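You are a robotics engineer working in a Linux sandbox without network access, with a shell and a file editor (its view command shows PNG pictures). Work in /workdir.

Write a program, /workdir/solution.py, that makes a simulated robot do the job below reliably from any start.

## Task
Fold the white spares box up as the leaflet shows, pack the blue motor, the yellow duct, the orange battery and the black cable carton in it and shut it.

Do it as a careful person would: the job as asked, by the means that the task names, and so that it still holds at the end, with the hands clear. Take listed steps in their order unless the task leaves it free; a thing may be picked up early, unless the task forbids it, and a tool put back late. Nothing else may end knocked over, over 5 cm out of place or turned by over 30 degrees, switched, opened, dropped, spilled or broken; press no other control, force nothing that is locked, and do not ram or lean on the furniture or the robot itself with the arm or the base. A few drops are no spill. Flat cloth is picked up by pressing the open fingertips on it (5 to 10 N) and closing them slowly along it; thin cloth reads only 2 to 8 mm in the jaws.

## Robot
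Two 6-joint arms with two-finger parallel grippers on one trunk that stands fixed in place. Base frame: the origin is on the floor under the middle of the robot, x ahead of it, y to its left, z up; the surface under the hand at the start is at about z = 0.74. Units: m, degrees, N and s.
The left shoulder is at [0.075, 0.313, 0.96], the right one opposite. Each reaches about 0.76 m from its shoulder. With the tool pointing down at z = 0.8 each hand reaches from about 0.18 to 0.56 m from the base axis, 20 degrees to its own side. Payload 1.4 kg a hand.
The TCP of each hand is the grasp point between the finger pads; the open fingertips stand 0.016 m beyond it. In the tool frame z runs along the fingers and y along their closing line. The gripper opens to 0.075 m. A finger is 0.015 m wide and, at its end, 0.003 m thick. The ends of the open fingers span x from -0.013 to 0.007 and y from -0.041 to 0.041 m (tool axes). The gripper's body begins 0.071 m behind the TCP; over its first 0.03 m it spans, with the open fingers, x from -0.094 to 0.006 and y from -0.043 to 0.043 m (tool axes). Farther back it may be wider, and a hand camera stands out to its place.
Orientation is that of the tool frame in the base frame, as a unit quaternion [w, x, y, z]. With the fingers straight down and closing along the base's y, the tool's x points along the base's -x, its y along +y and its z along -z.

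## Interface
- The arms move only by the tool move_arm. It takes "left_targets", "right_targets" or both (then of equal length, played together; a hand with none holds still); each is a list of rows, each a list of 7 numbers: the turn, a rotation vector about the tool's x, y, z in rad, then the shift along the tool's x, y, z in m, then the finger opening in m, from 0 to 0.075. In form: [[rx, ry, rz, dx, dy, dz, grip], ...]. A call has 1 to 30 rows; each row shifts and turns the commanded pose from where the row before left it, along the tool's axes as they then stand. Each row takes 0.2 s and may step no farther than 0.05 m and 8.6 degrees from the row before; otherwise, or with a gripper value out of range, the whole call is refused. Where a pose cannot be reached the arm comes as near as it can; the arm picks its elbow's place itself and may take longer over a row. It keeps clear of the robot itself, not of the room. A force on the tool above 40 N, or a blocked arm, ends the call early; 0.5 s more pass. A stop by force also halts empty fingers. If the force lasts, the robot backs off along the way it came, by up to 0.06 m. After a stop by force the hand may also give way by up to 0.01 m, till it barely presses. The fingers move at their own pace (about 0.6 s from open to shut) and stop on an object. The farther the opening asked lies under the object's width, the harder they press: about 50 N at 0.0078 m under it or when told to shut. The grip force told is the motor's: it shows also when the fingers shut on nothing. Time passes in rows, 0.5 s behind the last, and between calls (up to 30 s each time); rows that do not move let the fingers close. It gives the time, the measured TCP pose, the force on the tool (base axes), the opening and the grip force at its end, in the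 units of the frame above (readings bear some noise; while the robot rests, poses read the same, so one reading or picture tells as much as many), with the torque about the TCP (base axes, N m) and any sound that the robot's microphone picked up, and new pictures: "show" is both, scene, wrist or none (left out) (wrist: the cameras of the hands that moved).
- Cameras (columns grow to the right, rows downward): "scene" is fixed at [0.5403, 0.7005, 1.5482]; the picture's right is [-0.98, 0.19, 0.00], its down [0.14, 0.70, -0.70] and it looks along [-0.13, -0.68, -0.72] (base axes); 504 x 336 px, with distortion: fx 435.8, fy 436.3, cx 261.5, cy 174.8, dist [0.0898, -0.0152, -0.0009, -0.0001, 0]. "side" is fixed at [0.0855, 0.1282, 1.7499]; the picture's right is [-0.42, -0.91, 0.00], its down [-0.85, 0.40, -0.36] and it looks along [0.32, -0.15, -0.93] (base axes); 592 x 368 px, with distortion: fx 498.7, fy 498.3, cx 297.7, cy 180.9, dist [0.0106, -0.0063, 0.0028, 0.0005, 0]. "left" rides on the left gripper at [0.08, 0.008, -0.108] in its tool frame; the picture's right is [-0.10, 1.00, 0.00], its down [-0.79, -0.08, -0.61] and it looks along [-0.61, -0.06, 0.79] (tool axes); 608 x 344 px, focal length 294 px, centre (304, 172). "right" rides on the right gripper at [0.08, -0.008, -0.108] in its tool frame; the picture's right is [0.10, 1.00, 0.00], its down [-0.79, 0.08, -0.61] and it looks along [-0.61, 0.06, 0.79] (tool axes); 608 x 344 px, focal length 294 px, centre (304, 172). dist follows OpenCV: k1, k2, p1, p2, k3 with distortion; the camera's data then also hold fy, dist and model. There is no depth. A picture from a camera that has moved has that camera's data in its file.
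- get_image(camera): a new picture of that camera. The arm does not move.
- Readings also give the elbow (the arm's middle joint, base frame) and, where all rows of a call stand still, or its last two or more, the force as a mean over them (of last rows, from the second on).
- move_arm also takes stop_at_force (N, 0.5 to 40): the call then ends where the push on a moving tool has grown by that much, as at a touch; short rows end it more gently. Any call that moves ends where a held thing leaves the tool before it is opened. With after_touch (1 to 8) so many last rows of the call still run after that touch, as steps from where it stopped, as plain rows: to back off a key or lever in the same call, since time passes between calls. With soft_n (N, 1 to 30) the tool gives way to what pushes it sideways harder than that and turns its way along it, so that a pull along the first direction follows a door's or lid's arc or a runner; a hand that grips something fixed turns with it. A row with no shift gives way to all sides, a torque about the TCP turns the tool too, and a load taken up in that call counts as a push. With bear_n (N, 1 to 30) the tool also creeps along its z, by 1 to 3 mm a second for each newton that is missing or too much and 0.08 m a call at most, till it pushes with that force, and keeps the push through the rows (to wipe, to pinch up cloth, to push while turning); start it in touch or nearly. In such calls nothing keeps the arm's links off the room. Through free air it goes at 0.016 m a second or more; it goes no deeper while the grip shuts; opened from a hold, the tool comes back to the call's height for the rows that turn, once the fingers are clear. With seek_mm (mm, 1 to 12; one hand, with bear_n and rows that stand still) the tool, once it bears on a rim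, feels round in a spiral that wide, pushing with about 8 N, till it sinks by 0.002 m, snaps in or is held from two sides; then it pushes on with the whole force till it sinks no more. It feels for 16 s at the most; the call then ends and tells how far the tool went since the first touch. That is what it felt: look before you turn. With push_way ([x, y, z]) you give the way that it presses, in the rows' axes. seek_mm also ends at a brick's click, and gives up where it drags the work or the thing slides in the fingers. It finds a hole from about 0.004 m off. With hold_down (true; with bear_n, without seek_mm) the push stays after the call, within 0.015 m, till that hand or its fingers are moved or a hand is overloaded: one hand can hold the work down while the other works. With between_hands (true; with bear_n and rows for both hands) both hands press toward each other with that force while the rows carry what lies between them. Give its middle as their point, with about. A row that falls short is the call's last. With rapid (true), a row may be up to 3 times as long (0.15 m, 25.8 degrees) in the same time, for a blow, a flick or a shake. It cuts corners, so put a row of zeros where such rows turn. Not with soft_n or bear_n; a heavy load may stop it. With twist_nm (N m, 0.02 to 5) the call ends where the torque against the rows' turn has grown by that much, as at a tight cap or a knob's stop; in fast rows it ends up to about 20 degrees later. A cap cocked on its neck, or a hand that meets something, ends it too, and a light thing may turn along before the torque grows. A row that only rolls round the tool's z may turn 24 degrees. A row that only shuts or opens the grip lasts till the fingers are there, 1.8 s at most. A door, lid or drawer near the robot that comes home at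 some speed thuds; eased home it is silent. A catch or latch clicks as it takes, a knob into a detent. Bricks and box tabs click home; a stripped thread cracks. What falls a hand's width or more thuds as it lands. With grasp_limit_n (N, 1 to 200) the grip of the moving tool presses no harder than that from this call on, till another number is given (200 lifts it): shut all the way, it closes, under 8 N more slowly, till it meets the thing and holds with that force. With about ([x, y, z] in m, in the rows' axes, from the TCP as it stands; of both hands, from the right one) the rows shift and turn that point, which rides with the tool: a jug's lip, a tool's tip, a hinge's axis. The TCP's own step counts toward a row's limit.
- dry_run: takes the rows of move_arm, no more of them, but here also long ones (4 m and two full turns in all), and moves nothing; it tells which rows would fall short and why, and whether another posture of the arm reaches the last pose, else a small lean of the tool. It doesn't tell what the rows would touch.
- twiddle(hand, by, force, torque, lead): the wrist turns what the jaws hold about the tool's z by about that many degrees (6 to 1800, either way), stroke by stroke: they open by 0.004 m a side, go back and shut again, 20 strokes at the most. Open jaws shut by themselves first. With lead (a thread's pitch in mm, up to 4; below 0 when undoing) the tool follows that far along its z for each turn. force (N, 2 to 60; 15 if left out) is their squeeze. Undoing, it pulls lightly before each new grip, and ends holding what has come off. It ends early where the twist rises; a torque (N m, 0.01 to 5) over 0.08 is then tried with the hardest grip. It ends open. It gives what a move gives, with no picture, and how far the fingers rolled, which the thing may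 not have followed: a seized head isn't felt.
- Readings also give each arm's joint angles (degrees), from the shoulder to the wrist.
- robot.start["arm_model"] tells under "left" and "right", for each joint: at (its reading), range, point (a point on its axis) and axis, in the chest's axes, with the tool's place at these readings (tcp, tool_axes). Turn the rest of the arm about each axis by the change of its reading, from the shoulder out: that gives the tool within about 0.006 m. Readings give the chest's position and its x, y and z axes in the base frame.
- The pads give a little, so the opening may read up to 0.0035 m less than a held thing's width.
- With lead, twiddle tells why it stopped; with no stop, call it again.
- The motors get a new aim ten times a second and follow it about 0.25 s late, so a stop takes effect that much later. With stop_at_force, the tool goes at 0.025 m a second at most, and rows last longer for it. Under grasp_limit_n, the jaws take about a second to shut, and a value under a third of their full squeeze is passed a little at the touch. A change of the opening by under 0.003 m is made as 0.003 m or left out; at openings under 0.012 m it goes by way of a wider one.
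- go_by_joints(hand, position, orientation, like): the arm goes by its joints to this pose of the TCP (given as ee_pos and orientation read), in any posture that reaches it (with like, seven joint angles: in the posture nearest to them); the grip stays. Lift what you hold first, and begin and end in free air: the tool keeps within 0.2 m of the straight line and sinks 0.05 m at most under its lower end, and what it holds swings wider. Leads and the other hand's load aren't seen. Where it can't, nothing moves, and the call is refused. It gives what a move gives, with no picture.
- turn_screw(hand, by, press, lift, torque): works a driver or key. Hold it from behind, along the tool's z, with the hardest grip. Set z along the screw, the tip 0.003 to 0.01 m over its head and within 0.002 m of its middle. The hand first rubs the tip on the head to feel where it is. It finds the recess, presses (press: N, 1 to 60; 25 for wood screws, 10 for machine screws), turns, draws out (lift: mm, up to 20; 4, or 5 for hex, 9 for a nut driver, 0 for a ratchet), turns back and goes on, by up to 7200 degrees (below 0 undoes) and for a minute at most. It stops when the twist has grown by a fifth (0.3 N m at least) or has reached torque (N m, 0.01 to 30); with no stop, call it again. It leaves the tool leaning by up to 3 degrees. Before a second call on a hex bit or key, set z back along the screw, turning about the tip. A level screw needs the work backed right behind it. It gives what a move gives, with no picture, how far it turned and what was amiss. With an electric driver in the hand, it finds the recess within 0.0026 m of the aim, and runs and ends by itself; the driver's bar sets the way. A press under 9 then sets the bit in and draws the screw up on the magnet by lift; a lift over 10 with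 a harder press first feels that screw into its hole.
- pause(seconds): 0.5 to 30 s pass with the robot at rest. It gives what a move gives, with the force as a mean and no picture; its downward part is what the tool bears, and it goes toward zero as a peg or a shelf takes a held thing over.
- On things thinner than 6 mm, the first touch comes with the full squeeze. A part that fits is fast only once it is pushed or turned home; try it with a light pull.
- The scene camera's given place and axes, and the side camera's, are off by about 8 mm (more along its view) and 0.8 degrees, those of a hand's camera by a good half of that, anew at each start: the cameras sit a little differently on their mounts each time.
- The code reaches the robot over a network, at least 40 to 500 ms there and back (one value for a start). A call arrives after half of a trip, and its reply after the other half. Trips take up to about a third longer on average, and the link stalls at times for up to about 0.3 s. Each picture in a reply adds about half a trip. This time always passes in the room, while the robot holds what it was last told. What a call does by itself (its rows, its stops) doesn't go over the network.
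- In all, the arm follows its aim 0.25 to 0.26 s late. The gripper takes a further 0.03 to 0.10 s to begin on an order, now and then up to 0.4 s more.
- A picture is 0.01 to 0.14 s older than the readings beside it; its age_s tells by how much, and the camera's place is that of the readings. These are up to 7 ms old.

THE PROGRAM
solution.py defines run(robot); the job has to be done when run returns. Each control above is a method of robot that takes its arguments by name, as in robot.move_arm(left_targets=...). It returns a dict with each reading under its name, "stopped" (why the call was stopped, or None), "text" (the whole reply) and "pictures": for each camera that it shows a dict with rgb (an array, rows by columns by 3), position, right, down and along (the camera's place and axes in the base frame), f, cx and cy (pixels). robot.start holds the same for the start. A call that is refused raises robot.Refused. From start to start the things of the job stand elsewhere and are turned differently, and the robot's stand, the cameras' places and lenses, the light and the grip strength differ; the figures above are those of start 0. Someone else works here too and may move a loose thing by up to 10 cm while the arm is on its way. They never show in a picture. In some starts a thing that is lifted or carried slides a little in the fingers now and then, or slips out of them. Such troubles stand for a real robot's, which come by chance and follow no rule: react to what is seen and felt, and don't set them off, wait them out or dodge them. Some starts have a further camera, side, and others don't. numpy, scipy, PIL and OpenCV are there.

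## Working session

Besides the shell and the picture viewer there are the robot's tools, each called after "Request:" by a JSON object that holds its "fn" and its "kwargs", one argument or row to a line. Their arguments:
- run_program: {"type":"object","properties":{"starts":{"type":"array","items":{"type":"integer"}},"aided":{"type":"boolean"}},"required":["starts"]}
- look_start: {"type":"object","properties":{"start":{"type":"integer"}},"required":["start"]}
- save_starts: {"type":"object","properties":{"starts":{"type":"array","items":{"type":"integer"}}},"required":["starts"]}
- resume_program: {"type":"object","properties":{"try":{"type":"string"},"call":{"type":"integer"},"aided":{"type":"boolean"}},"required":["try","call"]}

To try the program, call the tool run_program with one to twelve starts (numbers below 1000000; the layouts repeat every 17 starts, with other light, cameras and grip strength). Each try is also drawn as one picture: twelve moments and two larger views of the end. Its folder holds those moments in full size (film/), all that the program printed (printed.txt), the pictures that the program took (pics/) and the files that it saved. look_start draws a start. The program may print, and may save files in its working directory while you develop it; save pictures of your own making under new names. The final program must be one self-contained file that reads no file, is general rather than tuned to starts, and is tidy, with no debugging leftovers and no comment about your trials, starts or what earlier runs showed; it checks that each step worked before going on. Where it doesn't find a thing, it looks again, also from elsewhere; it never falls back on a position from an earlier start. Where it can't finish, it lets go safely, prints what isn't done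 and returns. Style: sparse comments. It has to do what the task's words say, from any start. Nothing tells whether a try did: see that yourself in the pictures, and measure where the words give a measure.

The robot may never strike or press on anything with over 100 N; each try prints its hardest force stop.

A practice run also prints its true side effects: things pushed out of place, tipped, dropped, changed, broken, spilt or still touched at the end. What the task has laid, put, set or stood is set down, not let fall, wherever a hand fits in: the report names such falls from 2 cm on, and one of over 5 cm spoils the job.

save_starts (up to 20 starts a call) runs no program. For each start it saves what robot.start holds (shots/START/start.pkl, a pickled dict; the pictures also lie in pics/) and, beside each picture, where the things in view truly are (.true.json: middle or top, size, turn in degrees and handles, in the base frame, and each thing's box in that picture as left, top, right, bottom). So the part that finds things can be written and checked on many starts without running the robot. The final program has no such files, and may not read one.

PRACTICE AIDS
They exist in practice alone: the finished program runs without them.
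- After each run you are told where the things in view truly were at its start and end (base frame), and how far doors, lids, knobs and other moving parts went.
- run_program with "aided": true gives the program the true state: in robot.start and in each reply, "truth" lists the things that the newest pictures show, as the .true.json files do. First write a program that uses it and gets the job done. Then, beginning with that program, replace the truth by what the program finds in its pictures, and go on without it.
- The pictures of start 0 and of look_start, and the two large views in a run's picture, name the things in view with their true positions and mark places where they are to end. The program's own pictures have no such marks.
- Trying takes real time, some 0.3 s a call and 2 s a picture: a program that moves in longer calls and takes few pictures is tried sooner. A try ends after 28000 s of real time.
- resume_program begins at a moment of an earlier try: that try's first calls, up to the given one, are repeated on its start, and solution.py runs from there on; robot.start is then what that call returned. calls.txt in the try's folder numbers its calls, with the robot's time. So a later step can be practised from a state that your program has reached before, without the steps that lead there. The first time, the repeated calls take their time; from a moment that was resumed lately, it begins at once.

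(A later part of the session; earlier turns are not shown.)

```bash
cd /workdir; cat src/g_skills.py
```

```text
# ---- grips and presses ----

def opposite(name):
    return name.replace('left', 'right') if 'left' in name else name.replace('right', 'left')


def ears(side):
    return side.replace('side', 'front ear'), side.replace('side', 'back ear')


def moment(name, angle):
    """What it takes to bend a crease, in N mm."""
    length = {'side': 112, 'ear': 36, 'wing': 96, 'flap': 183}[name.split()[-1]]
    return length * np.interp(angle, [0, 15, 90], [0, 1.1, 1.4])


def fingers(crease, slant, place, gap=0, force=np.zeros(3), offset=0):
    """Fingers that close across a crease and slant toward it; the point so far outward of their middle lies at place."""
    flip = 1 if crease[0, 0] < 0 else -1
    R = (crease @ turn(X, -slant))[:3, :3] @ np.diag([flip, -flip, -1])
    arm = -flip * offset * R[:, 1]
    return Way(frame(R, place - arm), gap, force, np.cross(arm, force))


def felt(hand, frame_, offset=0):
    """Where that point of the fingers has got to, in a crease's frame."""
    out = np.sign(hand.pose()[:3, 1] @ frame_[:3, 1])
    return at(inv(frame_), hand.touch((0, out * offset, 0)))


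def close_in(rig, hand, way):
    rig.move({hand: [way]}, 180)
    rig.settle(hand)


def lift(rig, *hands, height=70):
    rig.move({h: [Way(h.goal.pose), up(h.goal, height)] for h in hands}, 200)


def press(rig, presses, force):
    rig.move({h: [up(way, 8)] for h, way in presses.items()}, 160)
    rig.move({h: [way, way._replace(force=-5 * Z)] for h, way in presses.items()}, 22)
    rig.move({h: [way._replace(force=-force * Z)] for h, way in presses.items()}, 80)
    PRESSED(rig, presses)


def work(rig, hand, ways, speed):
    """Moves one hand while the other, pressing the box down, leans against its push."""
    held = rig.other(hand).goal
    rig.move({hand: ways, rig.other(hand): [held._replace(force=held.force * Z - 0.7 * way.force * [1, 1, 0]) for way in ways]}, speed)


def wall_grip(box, name, flip, lean=0, along=0):
    crease = box.crease(name) @ shift(0, 0, 3.4 * (name == 'front wall'))
    return crease @ frame(np.array([[flip, 0, 0], [0, 0, -1], [0, flip, 0]]), (along, 19, 0)) @ turn(Y, -lean)


def pinch(rig, hand, pose, thickness):
    close_in(rig, hand, up(pose, 28))
    rig.move({hand: [pose]}, 100)
    tips = np.vstack(hand.body()[:2])
    rig.need((rig.box.distance(tips[:, :3], set(NAMES) - set(BACK_EARS)) - tips[:, 3]).min() / 15 + 9 * (not rig.rehearsing), 'an ear is in the way')
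    rig.squeeze(hand, 0)
    rig.expect(-1.2 < hand.gap - thickness < 2.5, 'the fingers missed the wall')


def hold_front(rig, start):
    """The right hand takes the rolled wall, while the left goes to where it starts."""
    grip = wall_grip(rig.box, 'front wall', 1)
    approach(rig, {rig.left: start, rig.right: up(grip, 55, 28)})
    pinch(rig, rig.right, grip, 8.5)
    return grip


def release(rig, hand):
    pose = hand.goal.pose
    rig.move({hand: [Way(pose), Way(pose, 24), up(pose, 55, 24)]}, 160)


# ---- moving the box ----

def stand(rig, pose):
    """Takes the box to stand there, if there is room."""
    rim = np.c_[rig.box.rim()[::2], np.zeros(len(RIM[::2]))]
    before = rig.room_round(rim)
    rig.box = rig.box.moved(pose)
    rim[:, :3] = rig.box.rim()[::2]
    rig.need(rig.room_round(rim) / np.clip(before, 1, 15) + 0.2 * (before < 3), 'the box would touch something')
    rig.need(rig.room.bears(pose[:3, 3], 55), 'the box would hang off the table')


def trail(start, end, share, bow):
    return [shift(bow * sin(180 * t), 0, 0) @ blend(start, end, t) for t in np.linspace(0, share, 9)[1:]]


def shove(rig, poses, spread, lean):
    """Slides the flat blank under a fingertip of each hand."""
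    start, half = rig.box.pose, poses[len(poses) // 2]
    points = np.array([(x, y, CARD) for x in range(-90, 91, 10) for y in range(-80, 191, 10)])
    points = points[np.all([rig.room.bears(at(pose, points), 15) for pose in (start, *poses)], 0)]
    rig.need(len(points) > 1, 'the box hangs off the table')
    grips = {}
    for hand in rig.hands:
        place = min(at(half, points), key=lambda p: np.linalg.norm(p[:2] - (370, half[1, 3] / 2 + spread * hand.side)))
        grips[hand] = inv(half) @ tool(place + 0.08 * lean * Z, -45 * hand.side, lean)
    approach(rig, {h: up(start @ grip, 70, 0) for h, grip in grips.items()})
    press(rig, {h: Way(start @ grip) for h, grip in grips.items()}, 5)
    for pose in poses:
        stand(rig, pose)
    rig.move({h: [Way(b @ grip, 0, 2.2 * unit((b @ grip - a @ grip)[:3, 3]) - 5 * Z) for a, b in zip([start] + poses, poses)]
              for h, grip in grips.items()}, 100)
    rig.move({h: [Way(h.pose(), 0, -3 * Z), up(h.pose(), 70)] for h in rig.hands}, 160)


def swing(rig, poses, hand, name, flip, lean):
    """Draws the box along by a wall that stands."""
    grip = wall_grip(rig.box, name, flip, lean)
    approach(rig, {hand: up(grip, 55, 28), rig.other(hand): wide(rig.other(hand))})
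    pinch(rig, hand, grip, 2 if name in SIDES else 8.5)
    haul(rig, hand, poses)
    rig.settle(hand)
    release(rig, hand)


def haul(rig, hand, poses, torque=np.zeros(3)):
    grip = inv(rig.box.pose) @ hand.goal.pose
    for some in [[pose] for pose in poses] if rig.rehearsing else [poses]:
        stand(rig, some[-1])
        rig.move({hand: [Way(pose @ grip, 0, 0 * Z, torque) for pose in some]}, 110)


def mover(rig, station):
    """A skill and a way to bring the box to a station, or a part of the way there."""
    start, angles = rig.box.pose, rig.box.angles
    walls = ['front wall'] if angles['front wall'] > 80 else [name for name in SIDES if angles[name] > 70]
    most = 1 if walls else min(1, 50 / (abs(spin(inv(start) @ station)[2]) + 1), 110 / np.linalg.norm((station - start)[:3, 3] + 1))
    for share in (most, 0.6 * most, 0.35 * most):
        for bow in (0, -40, 40):
            poses = trail(start, station, share, bow)
            if rig.rehearse(lambda rig: [stand(rig, pose) for pose in poses])[0]:
                ways = ([(poses, hand, name, flip, lean) for lean in (15, 30, 0, 40) for hand in rig.hands for name in walls for flip in (1, -1)]
                        or [(poses, spread, lean) for lean in (0, 10, 20) for spread in (120, 150, 90)])
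                how = rig.choose(swing if walls else shove, ways)
                if how:
                    return swing if walls else shove, how
                break
    return None


# ---- folding ----

def prise_side(rig, name):
    """Holds a side flap down and tips the rest of the blank up by the far edge, which leaves the flap a little raised."""
    crease, far = rig.box.hinge(name), rig.box.hinge(opposite(name))
    hand, holder, hold = rig.facing(far), rig.facing(crease), fingers(crease, 15, at(crease, (0, 21, 1.5)))

    def way(angle, out, height, inward=0, across=0, down=0):
        edge = far @ turn(X, angle, (0, -203, 0))
        for slant in range(10, 50, 2):
            way = fingers(edge, slant, at(edge, (0, out, height)), 30, edge[:3, :3] @ (0, -inward, across) - down * Z, 15)
            if hand.joints(way.pose)[3] < LIMITS[3, 1] - 6:
                return way
        return way

    approach(rig, {hand: up(way(0, 50, 0), 65), holder: up(hold, 65)})
    rig.doubt = SIDES
    press(rig, {holder: hold}, 20)
    close_in(rig, hand, way(0, 50, 6))
    rig.move({hand: [way(0, 50, -1.5), way(0, 49, -1.5, down=5)]}, 25)
    height = felt(hand, far, 15)[2]
    work(rig, hand, [way(0, 41.5, height, 4.5, 0, 2)], 20)
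    NOTE(rig, 'edge', felt(hand, far, 15), height)
    work(rig, hand, [way(angle, 41.5, height, 3.5, 0.5) for angle in range(5, 36, 5)], 60)
    NOTE(rig, 'top', felt(hand, far @ turn(X, 35, (0, -203, 0)), 15))
    work(rig, hand, [way(angle, 41.5, height, 2.5) for angle in (25, 15, 5)] + [way(3, 54, height)], 100)
    lift(rig, hand, holder)
    rig.box = rig.box.bent({name: 9})


def tip_box(rig, name, wall, flip, lean, back):
    """Does the same for a panel by a wall that stands."""
    crease = rig.box.hinge(name)
    holder, hold = rig.facing(crease), fingers(crease, 35, at(crease, (20 * (name in FRONT), 25, 3)))
    hand, start = rig.other(holder), rig.box.pose
    grip = shift(-back * crease[:3, 1]) @ wall_grip(rig.box, wall, flip, lean)
    poses = [crease @ turn(X, -angle) @ inv(crease) @ start for angle in range(0, 46, 9)]
    approach(rig, {hand: up(grip, 55, 28), holder: up(hold, 65)})
    rig.doubt = FRONT + BACK_EARS if name in FRONT else SIDES
    pinch(rig, hand, grip, 2)
    press(rig, {holder: hold}, 20)
    haul(rig, hand, poses[1:], -250 * crease[:3, 0])
    haul(rig, hand, poses[4:2:-1])
    rig.move({holder: [hold, up(hold.pose @ shift(0, 0, -40), 50)]}, 200)
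    haul(rig, hand, poses[2::-1])
    release(rig, hand)
    rig.box = rig.box.bent({name: 12})


def tips(name):
    return [(name, wall, flip, lean, back) for lean in (40, 30, 15, 0) for back in ((15, 3) if name in FRONT else (0,))
            for wall in SIDES if wall != name for flip in (1, -1)]


def raise_side(rig, name):
    """Card springs back, so the side is pushed far over and held there."""
    crease, far, start = rig.box.hinge(name), rig.box.hinge(opposite(name)), rig.box.angles[name]
    hand, holder, hold = rig.facing(crease), rig.facing(far), fingers(far, 25, at(far, (0, -52, 1.5)))

    def flat(out, height, inward=0, down=0):
        return fingers(crease, 32, at(crease, (0, out, height)), 30, -inward * crease[:3, 1] - down * Z, 15)

    def arc(angle, load=1, back=0):
        flap, out = crease @ turn(X, angle), np.interp(angle, [15, 45], [32, 27])
        force = 0.9 * moment(name, angle) / np.interp(angle, [50, 70], [41, out]) + np.interp(angle, [130, 143, 156], [0, 7, 10])
        place = at(flap, (0, out + back, np.interp(angle, [90, 150], [-1.5, -3])))
        return fingers(crease, np.interp(angle, [45, 90], [32, 6]), place, 30, load * force * flap[:3, 2], 15)

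    entry = flat(52, 7) if start < 25 else arc(start - 12, 0, 28)
    approach(rig, {hand: up(entry, 55), holder: up(hold, 65)})
    rig.doubt = [name, *ears(name)]
    press(rig, {holder: hold}, 24)
    close_in(rig, hand, entry)
    if start < 25:
        rig.move({hand: [flat(51, 0), flat(50, -1, 0, 4), flat(33, -1, 2, 2)]}, 25)
        NOTE(rig, 'scoop', felt(hand, crease, 15))
    else:
        rig.move({hand: [arc(start - 12, 0)]}, 60)
    work(rig, hand, [arc(angle) for angle in (15, 30, 45, 60, 75, 90, 105, 120, 132, 143, 150, 156) if angle > start - 10], 60)
    NOTE(rig, 'over', felt(hand, crease, 15))
    rig.pause(3)
    work(rig, hand, [arc(angle, (angle - 82) / 80) for angle in (130, 110, 92, 82)] + [up(arc(74, 0), 50)], 100)
    lift(rig, holder)
    rig.box = rig.box.bent({name: 91} | dict.fromkeys(ears(name), -38))


def fold_sides(rig):
    for name in SIDES:
        if rig.box.angles[name] < 5:
            rig.do(tip_box, tips(name)) if rig.box.angles[opposite(name)] > 70 else rig.do(prise_side, [(name,)])
            look(rig)
            rig.expect(rig.box.angles[name] >= 5, f'the {name} still lies flat')
    for name in SIDES:
        if rig.box.angles[name] < 88:
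            rig.do(raise_side, [(name,)])
            look(rig)


def turn_ear(rig, hand, name, also, lean):
    """Pinches the near ear and turns it with the wrist."""
    box, now = rig.box, rig.box.angles[name]

    def way(angle, gap=0, height=0, torque=0):
        ear = box.bent({name: angle}).crease(name)
        sense = np.sign(ear[2, 0])
        grip = ear @ frame(np.array([[0, 0, -sense], [-1, 0, 0], [0, sense, 0]]), (sense * (2 + height), 34 + 0.35 * lean, 0))
        return Way(grip @ turn(Y, -lean), gap, 0 * Z, torque * ear[:3, 0])

    def astride(angle, height):
        return Way(frame(way(angle).pose[:3, :3], way(now, 0, height).pose[:3, 3]), min(28 + 0.7 * (angle - now), 75))

    start = next((a for a in np.arange(now, now + 76, 2) if hand.slack(astride(a, 55)) > 5), now + 76)
    also(astride(start, 55))
    close_in(rig, hand, astride(start, 25))
    rig.move({hand: [astride(start, 0), way(start, 22)]}, 80)
    rig.squeeze(hand, 0)
    rig.expect(0.8 < hand.gap < 5, f'the fingers missed the {name}')
    rig.move({hand: [way(a, 0, 0, moment(name, a)) for a in np.linspace(start, 158, 8)[1:]]}, 100)
    rig.pause(3)
    rig.move({hand: [way(a, 0, 0, 0.8 * (a - 88)) for a in (135, 112, 90)] + [way(90, 25), way(90, 25, 55)]}, 100)
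    rig.box = box.bent({name: 88})


def crimp_ear(rig, hand, name, also):
    """Sweeps the far ear round with one finger and squeezes it against its side."""
    hinge, now = rig.box.hinge(name), rig.box.angles[name]

    def way(inward, out, gap=36, height=0):
        return Way(tool(at(hinge, (0, out, inward - gap / 2)) + height * Z, heading(hinge[:3, 1])), gap)

    first = min(47 * sin(now) - 18, 24) if now < 60 else 24
    also(way(first, 24, 36, 55))
    close_in(rig, hand, way(first, 24, 36, 25))
    rig.move({hand: [way(first, 24), way(25, 24), way(25, 0), way(24, -6, 26.5), way(24, -20, 26.5)]}, 70)
    rig.move({hand: [way(8, -20, 9)]}, 30)
    rig.pause(2)
    NOTE(rig, 'crimp', hand.gap)
    rig.move({hand: [way(24, -20, 26), way(24, -4, 26), way(25, 8), way(25, 8, 36, 55)]}, 50)
    rig.box = rig.box.bent({name: 93})


def fold_ears(rig, side, lean):
    far = rig.box.hinge(opposite(side))
    holder, hold = rig.facing(far), fingers(far, 20, at(far, (0, -42, 1.5)))
    hand = rig.other(holder)

    def go(way):
        if holder.goal.force.any():
            return rig.travel({hand: way})
        approach(rig, {hand: way, holder: up(hold, 65)})
        press(rig, {holder: hold}, 22)

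    rig.doubt = [side, *ears(side)]
    for name, skill in zip(sorted(ears(side), key=lambda name: rig.box.hinge(name)[0, 3]), (partial(turn_ear, lean=lean), crimp_ear)):
        if rig.box.angles[name] < 85:
            skill(rig, hand, name, go)
    lift(rig, holder)
    look(rig)


# wall's angle, curl of its top, place on the inner wall, slant, gap, push across, push inward, finger's thickness
ROLL = [(20, 5, 27, 35, 0, 1.5, 1.5, 3), (40, 15, 27, 35, 0, 2.5, 1, 3), (65, 15, 28, 32, 10, 2.8, 0.5, 3), (85, 15, 30, 30, 30, 3, 0, 3),
        (92, 30, 30, 28, 44, 5, 0, 3), (90, 55, 30, 28, 44, 7, 0, 3), (90, 80, 30, 25, 42, 7.5, 1, 1.5), (90, 105, 30, 12, 38, 7, 5, 0),
        (90, 125, 30, 0, 34, 6, 9, 0)]
ROLLED = dict(zip(FRONT, (89.4, 82, 97))) | dict.fromkeys(SIDES + FRONT_EARS, 90)


def roll_front(rig):
    """One finger raises the front wall and curls its end over, the other ends outside it; then both squeeze it home."""
    box, hand, holder = rig.box, rig.right, rig.left
    crease, back = box.hinge('front wall'), box.hinge('back wall')
    hold = fingers(back, 35, at(back, (-25, -44, 3)))

    def way(wall, curl, out, slant, gap, across=0, inward=0, thickness=3, height=-1.5):
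        top = np.interp(curl, [0, 26, 103], [0, 13, 90])
        inner = box.bent(dict(zip(FRONT, (wall, top, curl - top)))).crease('inner wall')
        return fingers(crease, slant, at(inner, (0, out, height)), gap, across * inner[:3, 2] - inward * crease[:3, 1], -gap / 2 - thickness)

    def astride(gap, height, down):
        return fingers(crease, 0, at(crease, (0, 1.5, height - 1.5)), gap, -down * Z, gap / 2)._replace(torque=0 * Z)

    approach(rig, {hand: up(way(0, 0, 54, 35, 0), 65), holder: up(hold, 65)})
    rig.doubt = FRONT + BACK_EARS
    press(rig, {holder: hold}, 24)
    close_in(rig, hand, way(0, 0, 54, 35, 0, height=12))
    rig.move({hand: [way(0, 0, 50, 35, 0, height=6), way(0, 0, 30, 35, 0, 0, 1, height=6)]}, 50)
    NOTE(rig, 'scoop', felt(hand, crease))
    work(rig, hand, [way(*key) for key in ROLL], 60)
    NOTE(rig, 'curl', felt(hand, crease), hand.gap)
    rig.move({hand: [astride(29, 14, 10)]}, 40)
    for down in (10, 14, 18):
        rig.move({hand: [astride(29, 4, down)]}, 40)
        NOTE(rig, 'down', felt(hand, crease))
        if felt(hand, crease)[2] < 6.5:
            break
    rig.move({hand: [astride(29, 4, 3)]}, 100)
    rig.move({hand: [astride(9, 4, 3)._replace(grip=0)]}, 30)
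    rig.squeeze(hand, 0)
    NOTE(rig, 'squeezed', felt(hand, crease), hand.gap)
    if 6 < hand.gap < 14 or rig.rehearsing:
        latch(rig, hand)
    rig.squeeze(hand, 24 if rig.box.angles['front wall'] > 80 else 60)
    lift(rig, hand, height=75)
    lift(rig, holder)


def latch(rig, hand):
    """A light grip drags the inner wall down till its tabs click into their slots."""
    seat, rig.heard = rig.box.pose @ tool((0, -55.5, 6)), 'click' * rig.rehearsing
    for grip in (15, 19, 12):
        rig.squeeze(hand, 20)
        rig.move({hand: [up(seat, 13, 20)]}, 60)
        rig.squeeze(hand, 0, grip)
        NOTE(rig, 'light', felt(hand, rig.box.pose), hand.gap)
        for down in (14, 21, 28):
            rig.move({hand: [Way(seat, 0, -down * Z)]}, 40)
            NOTE(rig, 'latch', felt(hand, rig.box.pose), hand.gap)
            if 'click' in rig.heard or felt(hand, seat)[2] > -1:
                break
        rig.move({hand: [Way(seat, 0, -3 * Z)]}, 100)
        if 'click' in rig.heard:
            rig.box, rig.doubt, rig.fixed = rig.box.bent(ROLLED), BACK_EARS, ROLLED
            return
    rig.box = rig.box.bent(dict(zip(FRONT, (45, 40, 45))))


def fold_front(rig):
    if rig.box.angles['front wall'] < 7:
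        rig.do(tip_box, tips('front wall'))
        look(rig)
        rig.expect(rig.box.angles['front wall'] >= 7, 'the front wall still lies flat')
    rig.do(roll_front)
    look(rig)


def tuck_ears(rig):
    """Pushes back ears in that have crept out over the back wall's crease, where they would jam it."""
    hand, crease = rig.left, rig.box.hinge('back wall')
    for name in BACK_EARS:
        if rig.box.angles[name] < 87:
            x = -70 if 'left' in name else 60
            outside, inside = (fingers(crease, 25, at(crease, (x, y, 18)), 0, force * crease[:3, 1]) for y, force in ((26, 0), (-24, -2)))
            rig.travel({hand: up(outside, 55)}) if rig.right.goal.grip == 0 and rig.right.goal.pose[2, 3] < TABLE + 30 else hold_front(rig, up(outside, 55))
            rig.doubt = BACK_EARS
            close_in(rig, hand, up(outside, 25))
            rig.move({hand: [outside, inside, outside, up(outside, 55)]}, 70)
            rig.box = rig.box.bent({name: 92})
    release(rig, rig.right)
    look(rig)


def raise_lid(rig):
    """One hand lifts the box so that the other gets under the flap and swings the lid up."""
    if not bent(87, *BACK_EARS)(rig):
        return tuck_ears(rig)
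    hand, holder, crease = rig.left, rig.right, rig.box.hinge('back wall')

    def way(angle, out, slant=40, across=0, inward=0, height=-1.5):
        lid = crease @ turn(X, angle)
        return fingers(crease, slant, at(lid, (0, out, height)), 0, lid[:3, :3] @ (0, -inward, across), -3)._replace(torque=0 * Z)

    grip = hold_front(rig, up(way(0, 200), 65))
    rig.doubt = TOP + BACK_EARS
    rig.move({holder: [up(grip, 28)]}, 100)
    close_in(rig, hand, way(0, 200, height=8))
    rig.move({hand: [way(0, 172, height=8), way(8, 172, 40, 0, 1)]}, 60)
    rig.move({holder: [up(grip, 5)]}, 100)
    rig.move({holder: [Way(grip, 0, -10 * Z)]}, 30)
    rig.move({hand: [way(a, 170 - 0.15 * max(a - 60, 0), 40 - 0.3 * max(a - 80, 0), 1.5, np.interp(a, [20, 60], [1, 0]))
                     for a in range(10, 111, 10)]}, 120)
    rig.pause(2)
    rig.move({hand: [way(a, 170) for a in (100, 80, 60, 50)] + [way(48, 215)]}, 160)
    rig.box = rig.box.bent({'back wall': 45, 'lid': 11})
    release(rig, holder)
    look(rig)


def fold_wing(rig, name, slant):
    box, hand = rig.box, rig.left
    sense = 1 if 'left' in name else -1

    def way(angle, gap=0, torque=0, back=0):
        wing = box.bent({name: angle}).crease(name)
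        grip = wing @ frame(np.array([[0, 0, -sense], [-1, 0, 0], [0, sense, 0]]), (25 * sense, 27, 0)) @ turn(Y, slant)
        return Way(grip @ shift(0, 0, -back), gap, 0 * Z, torque * wing[:3, 0])

    now = box.angles[name]
    start = next((a for a in np.arange(now, now + 28, 2) if min(hand.slack(way(a, 0, 0, back)) for back in (0, 50)) > 5), now + 28)
    rig.need(hand.slack(way(158)) / 5, 'the left hand cannot turn so far')
    grip = hold_front(rig, way(start, 50, 0, 50))
    rig.doubt = [*TOP, name]
    rig.move({rig.right: [Way(grip, 0, -10 * Z)]}, 60)
    close_in(rig, hand, way(start, 50, 0, 25))
    rig.move({hand: [way(start, 50), way(start, 8)]}, 80)
    rig.squeeze(hand, 0)
    rig.expect(0.8 < hand.gap < 5, f'the fingers missed the {name}')
    rig.move({hand: [way(a, 0, moment(name, a) * (1 + 0.05 * max(a - 140, 0)))
                     for a in (30, 45, 60, 80, 100, 120, 140, 150, 158) if a > start]}, 100)
    NOTE(rig, 'wing', hand.gap)
    rig.pause(3)
    rig.move({hand: [way(a, 0, 1.8 * (a - 86)) for a in (135, 112, 90)] + [way(90, 16), way(90, 16, 0, 50)]}, 100)
    rig.box = box.bent({name: 90})
    release(rig, rig.right)
    look(rig)


def fold_flap(rig, lean):
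    box, hand = rig.box, rig.left

    def way(angle, gap=0, torque=0, back=0):
        give = np.interp(angle, [0, 70], [0, 10])
        flap = box.bent({'flap': angle} | {name: box.angles[name] - give for name in TOP[:2]}).crease('flap')
        grip = flap @ frame(np.array([[-1, 0, 0], [0, 0, -1], [0, -1, 0]]), (0, 14, 0)) @ turn(Y, -lean)
        return Way(grip @ shift(0, 0, -back), gap, 0 * Z, torque * flap[:3, 0])

    start = box.angles['flap']
    grip = hold_front(rig, way(start, 50, 0, 50))
    rig.doubt = TOP + WINGS
    rig.move({rig.right: [Way(grip, 0, -10 * Z)]}, 60)
    close_in(rig, hand, way(start, 50, 0, 30))
    rig.move({hand: [way(start, 50), way(start, 8)]}, 80)
    rig.squeeze(hand, 0)
    rig.expect(0.8 < hand.gap < 5, 'the fingers missed the flap')
    rig.move({hand: [way(a, 0, moment('flap', a)) for a in (20, 40, 60, 80, 100, 112) if a > start]}, 100)
    rig.move({hand: [way(a, 0, 4 * (a - 56)) for a in (94, 76, 58)] + [way(58, 40), way(58, 40, 0, 50)]}, 100)
    rig.box = box.bent({'back wall': 34, 'lid': 8, 'flap': 52})
    release(rig, rig.right)
    look(rig)


def shut_lid(rig):
    """The left hand brings the lid over and presses it down; the flat of the right fingers guides the flap in behind the front wall."""
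    box, hand, guide = rig.box, rig.left, rig.right
    back, front = box.hinge('back wall'), box.hinge('front wall')

    def on_lid(wall, angle, out, gap, slant, push=0, inward=0, off=0):
        lid = box.bent({'back wall': wall, 'lid': angle}).crease('lid')
        top = fingers(back, slant, at(lid, (0, out, -1.5 - off)), gap, push * lid[:3, 2], -gap / 2)
        rear = fingers(back, slant, 0 * Z, gap, -inward * back[:3, 1], gap / 2)
        return top._replace(force=top.force + rear.force, torque=top.torque + rear.torque)

    def astride(ajar, push, inward=0, loose=0):
        slant = np.interp(ajar, [0, 10], [22, 34]) - loose
        return on_lid(90, 90 - ajar, 58, min((58 * cos(ajar) + 1.5 + loose) / cos(slant), 75), slant, push, inward)

    def fence(out, height, slant=10, inward=0):
        pose = front @ shift(0, out, height - 1.5) @ turn(X, -slant) @ frame(-np.array([Y, X, Z])) @ shift(-9.5, 0, 0)
        return Way(pose, 20, -inward * front[:3, 1])

    def ajar():
        _, y, z = felt(hand, back, -hand.gap / 2)
        return heading([-y, z - 42.6])

    wall, angle = box.angles['back wall'], box.angles['lid']
    out, over = np.interp(wall + angle, [60, 85], [92, 40]), max(26, angle + 4)
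    entry = on_lid(wall, angle, out + 38, 0, 40, off=25)
    approach(rig, {hand: up(entry, 30), guide: fence(16, 70, 25)})
    rig.doubt = TOP
    rig.move({hand: [entry, on_lid(wall, angle, out, 0, 40, off=15)], guide: [fence(16, 28, 25), fence(3, 28, 25)]}, 120)
    rig.box = box.bent({'back wall': 90, 'lid': 90, 'flap': 90})
    rig.move({hand: [on_lid(wall + (90 - wall) * t, angle + (over - angle) * t, out + (min(out, 72) - out) * t, 60 * t * t, 40, 1.5 * t)
                     for t in (0.35, 0.7, 1)] + [on_lid(90, max(over + 4, 48), 58, 75, min(30, 74 - over), 3.5), astride(25, 3, 0, 15)]}, 90)
    NOTE(rig, 'over', ajar())
    rig.expect(ajar() < 34, 'the lid will not come over')
    rig.move({guide: [fence(28, 28, 25), fence(28, 55, 25), fence(28, 55)], hand: [astride(25, 3, 0, loose) for loose in (15, 8, 0)]}, 120)
    rig.settle(guide)
    for out, force in ((4, 2), (-10, 5), (-12, 7), (-14, 9), (-15, 11), (-16, 13), (-17, 15)):
        rig.move({guide: [fence(out, 55, 8, force)], hand: [astride(max(26 - force / 2, 21), 3, 0.4 * force)]}, 40)
        NOTE(rig, 'tuck', force, felt(hand, back, -hand.gap / 2), felt(hand, back, hand.gap / 2), at(inv(front), guide.touch((9.5, 0, 0))))
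        if at(inv(front), guide.touch((9.5, 0, 0)))[1] < -14:
            break
    rig.move({guide: [fence(-14, 54, 10, 0.7 * force)], hand: [astride(12, 15)]}, 60)
    rig.move({guide: [fence(-12, 62, 14, 3), fence(-6, 76, 14)], hand: [astride(10, 15), astride(8, 13)]}, 25)
    NOTE(rig, 'in', ajar())
    rig.move({guide: [fence(50, 85, 14)], hand: [astride(-2, 14, 0, 6)]}, 60)
    NOTE(rig, 'home', ajar())
    rig.move({hand: [astride(-2, 0, 0, 8), up(astride(-2, 0, 0, 10), 70)]}, 80)
    look(rig)
```

```bash
cd /workdir; cat dev/q2.py; echo ------; cat dev/q3.py; echo ------; cat dev/q4.py; echo -----; cat dev/p.py; cat dev/sum.py; cat dev/fake.py
```

```text
def run(robot):
    rig = Rig(robot); rig.reply = robot.start
    rng = np.random.default_rng(1)
    rig.travel({h: Way(tool((360, 230 * h.side, 850), 0, 5), 40) for h in rig.hands})
    def nominal(h, q, gap): return np.vstack(body(links(h.side, q), gap)[:6])
    def apart(a, b): return (np.linalg.norm(a[:, None, :3] - b[:, :3], axis=2) - a[:, 3:] - b[:, 3]).min()
    def plate(a): return (np.linalg.norm(np.maximum(PLATE[0, :3] - a[:, :3], a[:, :3] - PLATE[-1, :3]).clip(0), axis=1) - a[:, 3]).min()
    def rows(h, poses, gap):
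        last, out = links(h.side, h.aim)[-1], []
        for T in poses:
            s = inv(last) @ T; last = T
            out.append([*map(float, np.radians(spin(s))), *map(float, s[:3, 3] / 1000), gap / 1000])
        return out
    def rand(h, x, y, z): return tool((x, y, z), rng.uniform(-110, 60) * h.side, rng.uniform(-30, 45), rng.uniform(-40, 40))
    data = []
    while len(data) < 700:
        gaps = {h: float(rng.choice([0, 25, 70])) for h in rig.hands}
        if len(data) % 2:
            x, y, z = rng.uniform(320, 470), rng.uniform(-60, 60), rng.uniform(740, 800)
            T = {h: rand(h, x + rng.uniform(-70, 70), y, z + rng.uniform(0, 60)) for h in rig.hands}
            f = lambda d: {h: shift(0, d * h.side / 2, 0) @ T[h] for h in T}
            room = lambda P: apart(*(nominal(h, solve(h.side, P[h]), gaps[h]) for h in P))
            ds = np.arange(500, -50, -4.)
        else:
            h = rig.hands[rng.integers(2)]
            T = {h: rand(h, 0, rng.uniform(-60, 460) * h.side, rng.uniform(735, 860))}
            f = lambda d: {h: shift(d, 0, 0) @ T[h] for h in T}
            room = lambda P: plate(nominal(h, solve(h.side, P[h]), gaps[h]))
            ds = np.arange(430, 100, -4.)
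        i = next((i for i in range(0, len(ds), 3) if room(f(ds[i])) < 75), None)
        if not i or i + 29 > len(ds): continue
        path = [f(d) for d in ds[i:i + 29]]
        Q = {h: [solve(h.side, P[h]) for P in path] for h in T}
        if min(margin(q) for h in Q for q in Q[h][:23]) < 2: continue
        if len(T) == 2 and min(plate(nominal(h, q, gaps[h])) for h in Q for q in Q[h][::7]) < 45: continue
        try: r = robot.dry_run(**{h.name + '_targets': rows(h, [P[h] for P in path], gaps[h]) for h in T})
        except robot.Refused as e: log('refused', e); data.append(None); continue
        data.append(({h.side: (np.array(Q[h]), gaps[h]) for h in Q}, r['text']))
        if len(data) < 5: log(r['text'][:1500]); log(r.keys())
    save('probe.pkl', data)
------
exec(open('/workdir/solution.py').read())
data=[d for d in load('/workdir/runs/069_start3/probe.pkl') if d]
names=['f1','f2','palm','wrist','cam','fore','upper']
def parts(side,q,gap): return body(links(side,q),gap)
def apart(a, b): return (np.linalg.norm(a[:, None, :3] - b[:, :3], axis=2) - a[:, 3:] - b[:, 3]).min()
def plate(a): return (np.linalg.norm(np.maximum(PLATE[0, :3] - a[:, :3], a[:, :3] - PLATE[-1, :3]).clip(0), axis=1) - a[:, 3]).min()
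from collections import defaultdict, Counter
S=[]
for Q,text in data:
    m=sorted((int(r),why) for r,why in re.findall(r'\(row (\d+): ([^;]*);',text))
    S.append((Q,m[0][0]-1 if m else None,m[0][1] if m else 'free'))
if __name__=='__main__':
    _print(Counter((len(Q),why,i==0) for Q,i,why in S))
    R=defaultdict(list)
    for Q,i,why in S:
        if i==0 or not ('meet' in why or why=='free'): continue
        k=28 if i is None else i
        P={s:parts(s,q[k],g) for s,(q,g) in Q.items()}
        if len(Q)==2:
            if 'body' in why: continue
            d,a,b=min((apart(a,b),*sorted((i,j))) for i,a in enumerate(P[1]) for j,b in enumerate(P[-1]))
            R[(why[-9:],names[a].replace('2','1'),names[b].replace('2','1'))].append(d)
        else:
            d,a=min((plate(a),i) for i,a in enumerate(list(P.values())[0][:6]))
            R[(why[-9:],names[a])].append(d)
    for k in sorted(R): _print(k,len(R[k]),np.percentile(R[k],[0,10,50,90,100]))
------
__name__='x'; exec(open('/workdir/dev/q3.py').read())
free=[];hit=[]
for Q,i,why in S:
    if len(Q)>1 or i==0: continue
    (s,(q,g)),=Q.items()
    if 'body' in why: hit.append(np.vstack(parts(s,q[i],g)[:6])*[1,s,1,1]); free.append(np.vstack(parts(s,q[i-1],g)[:6])*[1,s,1,1])
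    elif why=='free': free.append(np.vstack(parts(s,q[-1],g)[:6])*[1,s,1,1])
free=np.array(free);hit=np.array(hit); np.savez('/workdir/dev/probe.npz',free=free,hit=hit)
ys=np.arange(-40,520,30); zs=np.arange(1040,720,-20); B=free.reshape(-1,4)
_print('    ',*[f'{y:4d}' for y in ys])
for z in zs:
    row=[]
    for y in ys:
        d2=B[:,3]**2-(np.abs(B[:,1]-y)-12).clip(0)**2-(np.abs(B[:,2]-z)-6).clip(0)**2
        row.append((B[d2>0,0]-np.sqrt(d2[d2>0])).min(initial=999))
    _print(f'{z:4d}',*[f'{v:4.0f}' if v<260 else '   .' for v in row])
-----
_prise = prise_side
def prise_side(rig, name):
    if rig.rehearsing: return _prise(rig, name)
    for name in SIDES:
        crease, far = rig.box.hinge(name), rig.box.hinge(opposite(name))
        hand, holder, hold = rig.facing(far), rig.facing(crease), fingers(crease, 15, at(crease, (0, 21, 1.5)))
        def way(angle, out, height, inward=0, across=0, down=0):
            edge = far @ turn(X, angle, (0, -203, 0))
            for slant in range(least, 50, 2):
                way = fingers(edge, slant, at(edge, (0, out, height)), 30, edge[:3, :3] @ (0, -inward, across) - down * Z, 15)
                if hand.joints(way.pose)[3] < LIMITS[3, 1] - 6:
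                    used.append(slant)
                    return way
            return way
        least, used = 10, []
        try:
            rig.travel({hand: up(way(0, 50, 0), 65), holder: up(hold, 65)})
            press(rig, {holder: hold}, 20)
            for least, N in ((10, 3.5), (2, 3.5), (2, 7), (10, 7), (24, 7), (24, 3.5), (-6, 7), (40, 5)):
                used = []
                if min(hand.slack(way(a, 45, 0)) for a in (0, 14)) < 3: log('  TRY', name, hand.name, least, N, 'unreachable'); continue
                close_in(rig, hand, way(0, 50, 6))
                rig.move({hand: [way(0, 50, -1.5), way(0, 49, -1.5, down=5)]}, 25)
                height = felt(hand, far, 15)[2]
                work(rig, hand, [way(0, 41.5, height, N + 1, 0, 2)], 20)
                e = felt(hand, far, 15); out = []
                for angles_ in ((2,), (5,), (9, 13)):
                    work(rig, hand, [way(angle, 41.5, height, N, 0.5) for angle in angles_], 60)
                    b = TRUTH['white spares box']
                    out.append(f"{b['tilt']}/{1000 * b['centre'][2] - 741:.0f} N{-hand.push() @ far[:3, 1]:.1f}")
                log('  TRY', name, hand.name, least, sorted(set(used)), N, 'edge', e, round(height, 1), *out, felt(hand, far @ turn(X, 13, (0, -203, 0)), 15))
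                work(rig, hand, [way(4, 41.5, height + 2, 1.5), way(3, 54, height + 2)], 100)
                t = true_box(); rig.box = rig.box.moved(rig.gauge @ t.pose); far = rig.box.hinge(opposite(name))
            lift(rig, hand, holder)
        except Trouble as t:
            log('trouble', t); let_go(rig)
        look(rig)
    raise SystemExit
import sys,glob,re
for d in sorted(glob.glob(f'/workdir/runs/{sys.argv[1]}_start*'), key=lambda d:int(d.split('start')[1])):
    try: L=open(d+'/log.txt').read().splitlines()
    except OSError: print(d,'no log'); continue
    st=[l for l in L if l.startswith('==')]
    print(d.split('/')[-1],'| stages', ' '.join(l.split()[3]+'@'+l.split()[1].split('.')[0] for l in st), '|', L[-1][:60])
    last=None
    for l in L:
        if ('>> Trying' in l or '!' in l[:4] and 'click' not in l or 'PEEK' in l or 'Error' in l) and l!=last: print('     ',l[:150]); last=l
"""Kinematic stand-in with perfect skills. usage: fake.py [-v] starts..."""
import sys, pickle, os, json, glob, time, collections, numpy as np
from scipy.spatial.transform import Rotation as Ro
os.makedirs(f'/tmp/fake/{os.getpid()}', exist_ok=True); os.chdir(f'/tmp/fake/{os.getpid()}')
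exec(compile(open('/workdir/solution.py').read(), '/workdir/solution.py', 'exec'))
class Fake:
    class Refused(Exception): pass
    def __init__(s, n):
        s.n = n; s.start = pickle.load(open(f'/workdir/shots/{n}/start.pkl', 'rb')); s.t = 0; s.calls = 0
        s.start['truth'] = [t for f in glob.glob(f'/workdir/shots/{n}/pics/*.true.json') for t in json.load(open(f))['things']]
        s.r = dict(s.start, truth=None)
    def reply(s):
        for h in s.rig.hands:
            T = links(h.side, h.aim)[-1]; x, y, z, w = Ro.from_matrix(T[:3, :3]).as_quat()
            s.r[h.name + '_ee_pos'] = T[:3, 3] / 1000; s.r[h.name + '_orientation'] = [w, x, y, z]
        s.calls += 1
        return dict(s.r, time=round(s.t, 1), stopped=None, text='heard: click')
    def move_arm(s, **k):
        n = len(k.get('left_targets') or k.get('right_targets')); s.t += 0.2 * n + 0.8
        for side in ('left', 'right'):
            if k.get(side + '_targets'): s.r[side + '_finger_gap'] = k[side + '_targets'][-1][6] + 0.003 * bool(len(getattr(s.rig, side).load)) + 0.008 * (s.rig.stage == 5 and 'grasp_limit_n' in k and k[side + '_targets'][-1][6] == 0)
        return s.reply()
    def pause(s, seconds): s.t += seconds + 0.3; return s.reply()
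    def get_image(s, camera): s.t += 0.4; return s.reply()
init = Rig.__init__
def hook(self, robot): init(self, robot); robot.rig = self; self.heard = 'click'
Rig.__init__ = hook
Hand.bias = lambda s, w, q: 0
Rig.expect = lambda *a: None
STICK[:] = 1e-3; BACKLASH[:] = 0
def fake_survey(rig):
    n = rig.robot.n; views = [rig.view(name, rig.robot.start['pictures'][name]) for name in rig.eyes]
    rig.box = true_box()
    rig.parts = {k: Part(k, spot(*1000 * np.array(TRUTH[k]['centre'][:2]), TRUTH[k]['yaw'])) for k in reversed(KINDS)}
    real = [f for f in sorted(glob.glob('/workdir/runs/*_start*/state_*.pkl')) if int(f.split('_start')[1].split('/')[0]) % 17 == n]
    if real:
        r = load(real[0])[0]; rig.room = r.room
    else:
        rig.room = Room(views, rig.box, rig.parts.values())
    rig.reply = rig.robot.reply()
JOB[0] = JOB[0]._replace(skill=fake_survey)
def look(rig):
    if not rig.rehearsing:
        rig.travel({hand: lookout(rig, hand) for hand in rig.hands}); rig.pause(2.5); rig.doubt = ()
def approach(rig, ends): rig.travel(ends)
def latch(rig, hand): rig.box, rig.doubt = rig.box.bent(ROLLED), ()
def sight(rig, hand, name):
    rig.pause(2); return rig.parts[name]
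def save(*a): pass
verbose = '-v' in sys.argv

_let_go = let_go
def let_go(rig):
    _let_go(rig)
    if COUNT['troubles'] > 2: raise SystemExit
def log(*a):
    s = ' '.join(map(str, a))
    if verbose and any(w in s for w in ('move to', 'awkward', 'parked', '>>', 'near/right')) or verbose and any(st.what in s and '==' not in s for st in JOB): _print(s)
    if 'move to' in s: COUNT['moves'] += 1
    if 'parked' in s: COUNT['parks'] += 1
    if '>> Trying' in s: COUNT['troubles'] += 1; verbose or _print('    ', s)
    if '>> Trying' in s and verbose: _print('     ', collections.Counter(WHY[-300:]).most_common(4))
    if '>> Not done' in s: COUNT[s[13:40]] += 1
print = lambda *a: log('>>', *a)
if __name__ == '__main__':
    for n in [a for a in sys.argv[1:] if a != '-v']:
        COUNT = collections.Counter(); TRUTH.clear(); DBG['stage'] = 0; t0 = time.time()
        f = Fake(int(n)); run(f); _print(n, 'time', round(f.t), 'calls', f.calls, 'cpu', round(time.time() - t0), dict(COUNT), flush=True)
```

```bash
cd /workdir; grep -h "short by\|Trying" runs/059_start*/log.txt | cut -c1-220 | sort | uniq -c | sort -rn | head -60
```

```text
     29 >> Trying to raise the sides: the left side still lies flat.
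     12 >> Trying to raise the lid: there is no room to raise the lid.
     12 >> Trying to make room: the arm fell short.
     11 >> Trying to fold in the ears of the left side: the arm fell short.
      7 >> Trying to shut the lid: there is no room to shut the lid.
      4 >> Trying to raise the sides: the right side still lies flat.
      3 >> Trying to shut the lid: stopped in row 11 (left hand): the arm was blocked (hand on something outside); the commanded pose is now the measured one.
      1 >> Trying to shut the lid: the arm fell short.
      1 >> Trying to shut the lid: stopped in row 12 (left hand): the force on the tool passed its limit at 43 N (the readings are from after the stop); the commanded pose is now the measured one.
      1 >> Trying to shut the lid: stopped in row 11 (left hand): the force on the tool passed its limit at 44 N (the readings are from after the stop); the commanded pose is now the measured one.
      1 >> Trying to shut the lid: stopped in row 11 (left hand): the force on the tool passed its limit at 43 N (the readings are from after the stop); the commanded pose is now the measured one.
      1 >> Trying to shut the lid: stopped in row 11 (left hand): the force on the tool passed its limit at 42 N (the readings are from after the stop); the commanded pose is now the measured one.
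      1 >> Trying to shut the lid: stopped in row 11 (left hand): the force on the tool passed its limit at 41 N (the readings are from after the stop); the commanded pose is now the measured one.
      1 >> Trying to shut the lid: stopped in row 11 (left hand): the force on the tool passed its limit at 40 N (the readings are from after the stop); the commanded pose is now the measured one.
      1 >> Trying to shut the lid: stopped in row 11 (left hand): the arm was blocked (hand on the other arm); the commanded pose is now the measured one.
      1 >> Trying to roll in the front wall: the arm fell short.
      1 >> Trying to raise the sides: the arm fell short.
      1 >> Trying to raise the sides: stopped in row 2 (left hand): the force on the tool passed its limit at 40 N (the readings are from after the stop); the commanded pose is now the measured one.
      1 >> Trying to pack the orange battery: the orange battery has moved.
      1 >> Trying to pack the orange battery: stopped in row 2 (right hand): the force on the tool passed its limit at 40 N (the readings are from after the stop); the commanded pose is now the measured one.
      1 >> Trying to pack the black cable carton: there is no room to pack the black cable carton.
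      1 >> Trying to make room: the black cable carton has moved.
      1 >> Trying to fold in the ears of the right side: the arm fell short.
      1   ! 695.5 left hand out of reach, approached as far as the arm can: row 1 (row 1: the arm would meet the robot's body; short by 0.013 m and 0.0 degrees)
      1   ! 665.3 left hand out of reach, approached as far as the arm can: row 1 (row 1: the arm would meet the robot's body; short by 0.012 m and 0.0 degrees)
      1   ! 635.9 left hand out of reach, approached as far as the arm can: row 1 (row 1: the arm would meet the robot's body; short by 0.017 m and 0.0 degrees)
      1   ! 606.7 left hand out of reach, approached as far as the arm can: row 1 (row 1: the arm would meet the robot's body; short by 0.018 m and 0.0 degrees)
      1   ! 576.7 left hand out of reach, approached as far as the arm can: row 1 (row 1: the arm would meet the robot's body; short by 0.017 m and 0.0 degrees)
      1   ! 563.2 right hand out of reach, approached as far as the arm can: row 1 (row 1: the arm would meet the other arm; short by 0.012 m and 2.0 degrees)
      1   ! 562.3 right hand out of reach, approached as far as the arm can: row 2 (row 2: the arm would meet the other arm; short by 0.013 m and 3.0 degrees)
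      1   ! 561.2 left hand out of reach, approached as far as the arm can: row 1 (row 1: the arm would meet the other arm; short by 0.005 m and 0.0 degrees)
      1   ! 556.9 left hand out of reach, approached as far as the arm can: row 10 (row 10: the arm would meet the other arm; short by 0.003 m and 2.0 degrees)
      1   ! 547.2 left hand out of reach, approached as far as the arm can: row 1 (row 1: the arm would meet the robot's body; short by 0.015 m and 0.0 degrees)
      1   ! 517.0 left hand out of reach, approached as far as the arm can: row 1 (row 1: the arm would meet the robot's body; short by 0.016 m and 0.0 degrees)
      1   ! 487.4 left hand out of reach, approached as far as the arm can: row 1 (row 1: the arm would meet the robot's body; short by 0.004 m and 0.0 degrees)
      1   ! 457.0 left hand out of reach, approached as far as the arm can: row 1 (row 1: the arm would meet the robot's body; short by 0.02 m and 1.0 degrees)
      1   ! 441.8 left hand out of reach, approached as far as the arm can: row 12 (row 12: the arm would meet the other arm; short by 0.003 m and 6.0 degrees)
      1   ! 427.1 left hand out of reach, approached as far as the arm can: row 1 (row 1: the arm would meet the robot's body; short by 0.015 m and 0.0 degrees)
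      1   ! 385.4 right hand out of reach, approached as far as the arm can: row 2 (row 2: the arm would meet the robot's body; short by 0.018 m and 0.0 degrees)
      1   ! 371.6 left hand out of reach, approached as far as the arm can: row 2 (row 2: the arm would meet the robot's body; short by 0.007 m and 0.0 degrees)
      1   ! 362.2 right hand out of reach, approached as far as the arm can: row 2 (row 2: the arm would meet the robot's body; short by 0.02 m and 0.0 degrees)
      1   ! 339.4 right hand out of reach, approached as far as the arm can: row 2 (row 2: the arm would meet the robot's body; short by 0.02 m and 0.0 degrees)
      1   ! 315.3 right hand out of reach, approached as far as the arm can: row 1 (row 1: the arm would meet the robot's body; short by 0.008 m and 0.0 degrees)
      1   ! 292.2 right hand out of reach, approached as far as the arm can: row 2 (row 2: the arm would meet the robot's body; short by 0.019 m and 0.0 degrees)
      1   ! 267.8 right hand out of reach, approached as far as the arm can: row 1 (row 1: the arm would meet the robot's body; short by 0.005 m and 0.0 degrees)
      1   ! 243.8 right hand out of reach, approached as far as the arm can: row 1 (row 1: the arm would meet the robot's body; short by 0.005 m and 0.0 degrees)
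      1   ! 221.4 right hand out of reach, approached as far as the arm can: row 2 (row 2: the arm would meet the robot's body; short by 0.012 m and 0.0 degrees)
      1   ! 198.2 right hand out of reach, approached as far as the arm can: row 1 (row 1: the arm would meet the robot's body; short by 0.007 m and 0.0 degrees)
      1   ! 194.4 right hand out of reach, approached as far as the arm can: row 2 (row 2: the arm would meet the other arm; short by 0.014 m and 0.0 degrees)
      1   ! 185.9 right hand out of reach, approached as far as the arm can: row 3 (row 3: the arm would meet the other arm; short by 0.011 m and 4.0 degrees)
      1   ! 174.8 right hand out of reach, approached as far as the arm can: row 1 (row 1: the arm would meet the robot's body; short by 0.009 m and 0.0 degrees)
      1   ! 151.2 right hand out of reach, approached as far as the arm can: row 1 (row 1: the arm would meet the robot's body; short by 0.005 m and 0.0 degrees)
      1   ! 125.7 right hand out of reach, approached as far as the arm can: row 1 (row 1: the arm would meet the robot's body; short by 0.004 m and 1.0 degrees)
      1   ! 1108.2 left hand out of reach, approached as far as the arm can: row 11 (row 11: the arm would meet the other arm; short by 0.012 m and 3.0 degrees)
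      1   ! 1105.2 left hand out of reach, approached as far as the arm can: row 2 (row 2: the arm would meet the other arm; short by 0.006 m and 1.0 degrees)
      1   ! 1065.1 left hand out of reach, approached as far as the arm can: row 11 (row 11: the arm would meet the other arm; short by 0.01 m and 2.0 degrees)
      1   ! 1062.2 left hand out of reach, approached as far as the arm can: row 11 (row 11: the arm would meet the other arm; short by 0.012 m and 3.0 degrees)
      1   ! 1059.3 left hand out of reach, approached as far as the arm can: row 11 (row 11: the arm would meet the other arm; short by 0.011 m and 3.0 degrees)
```

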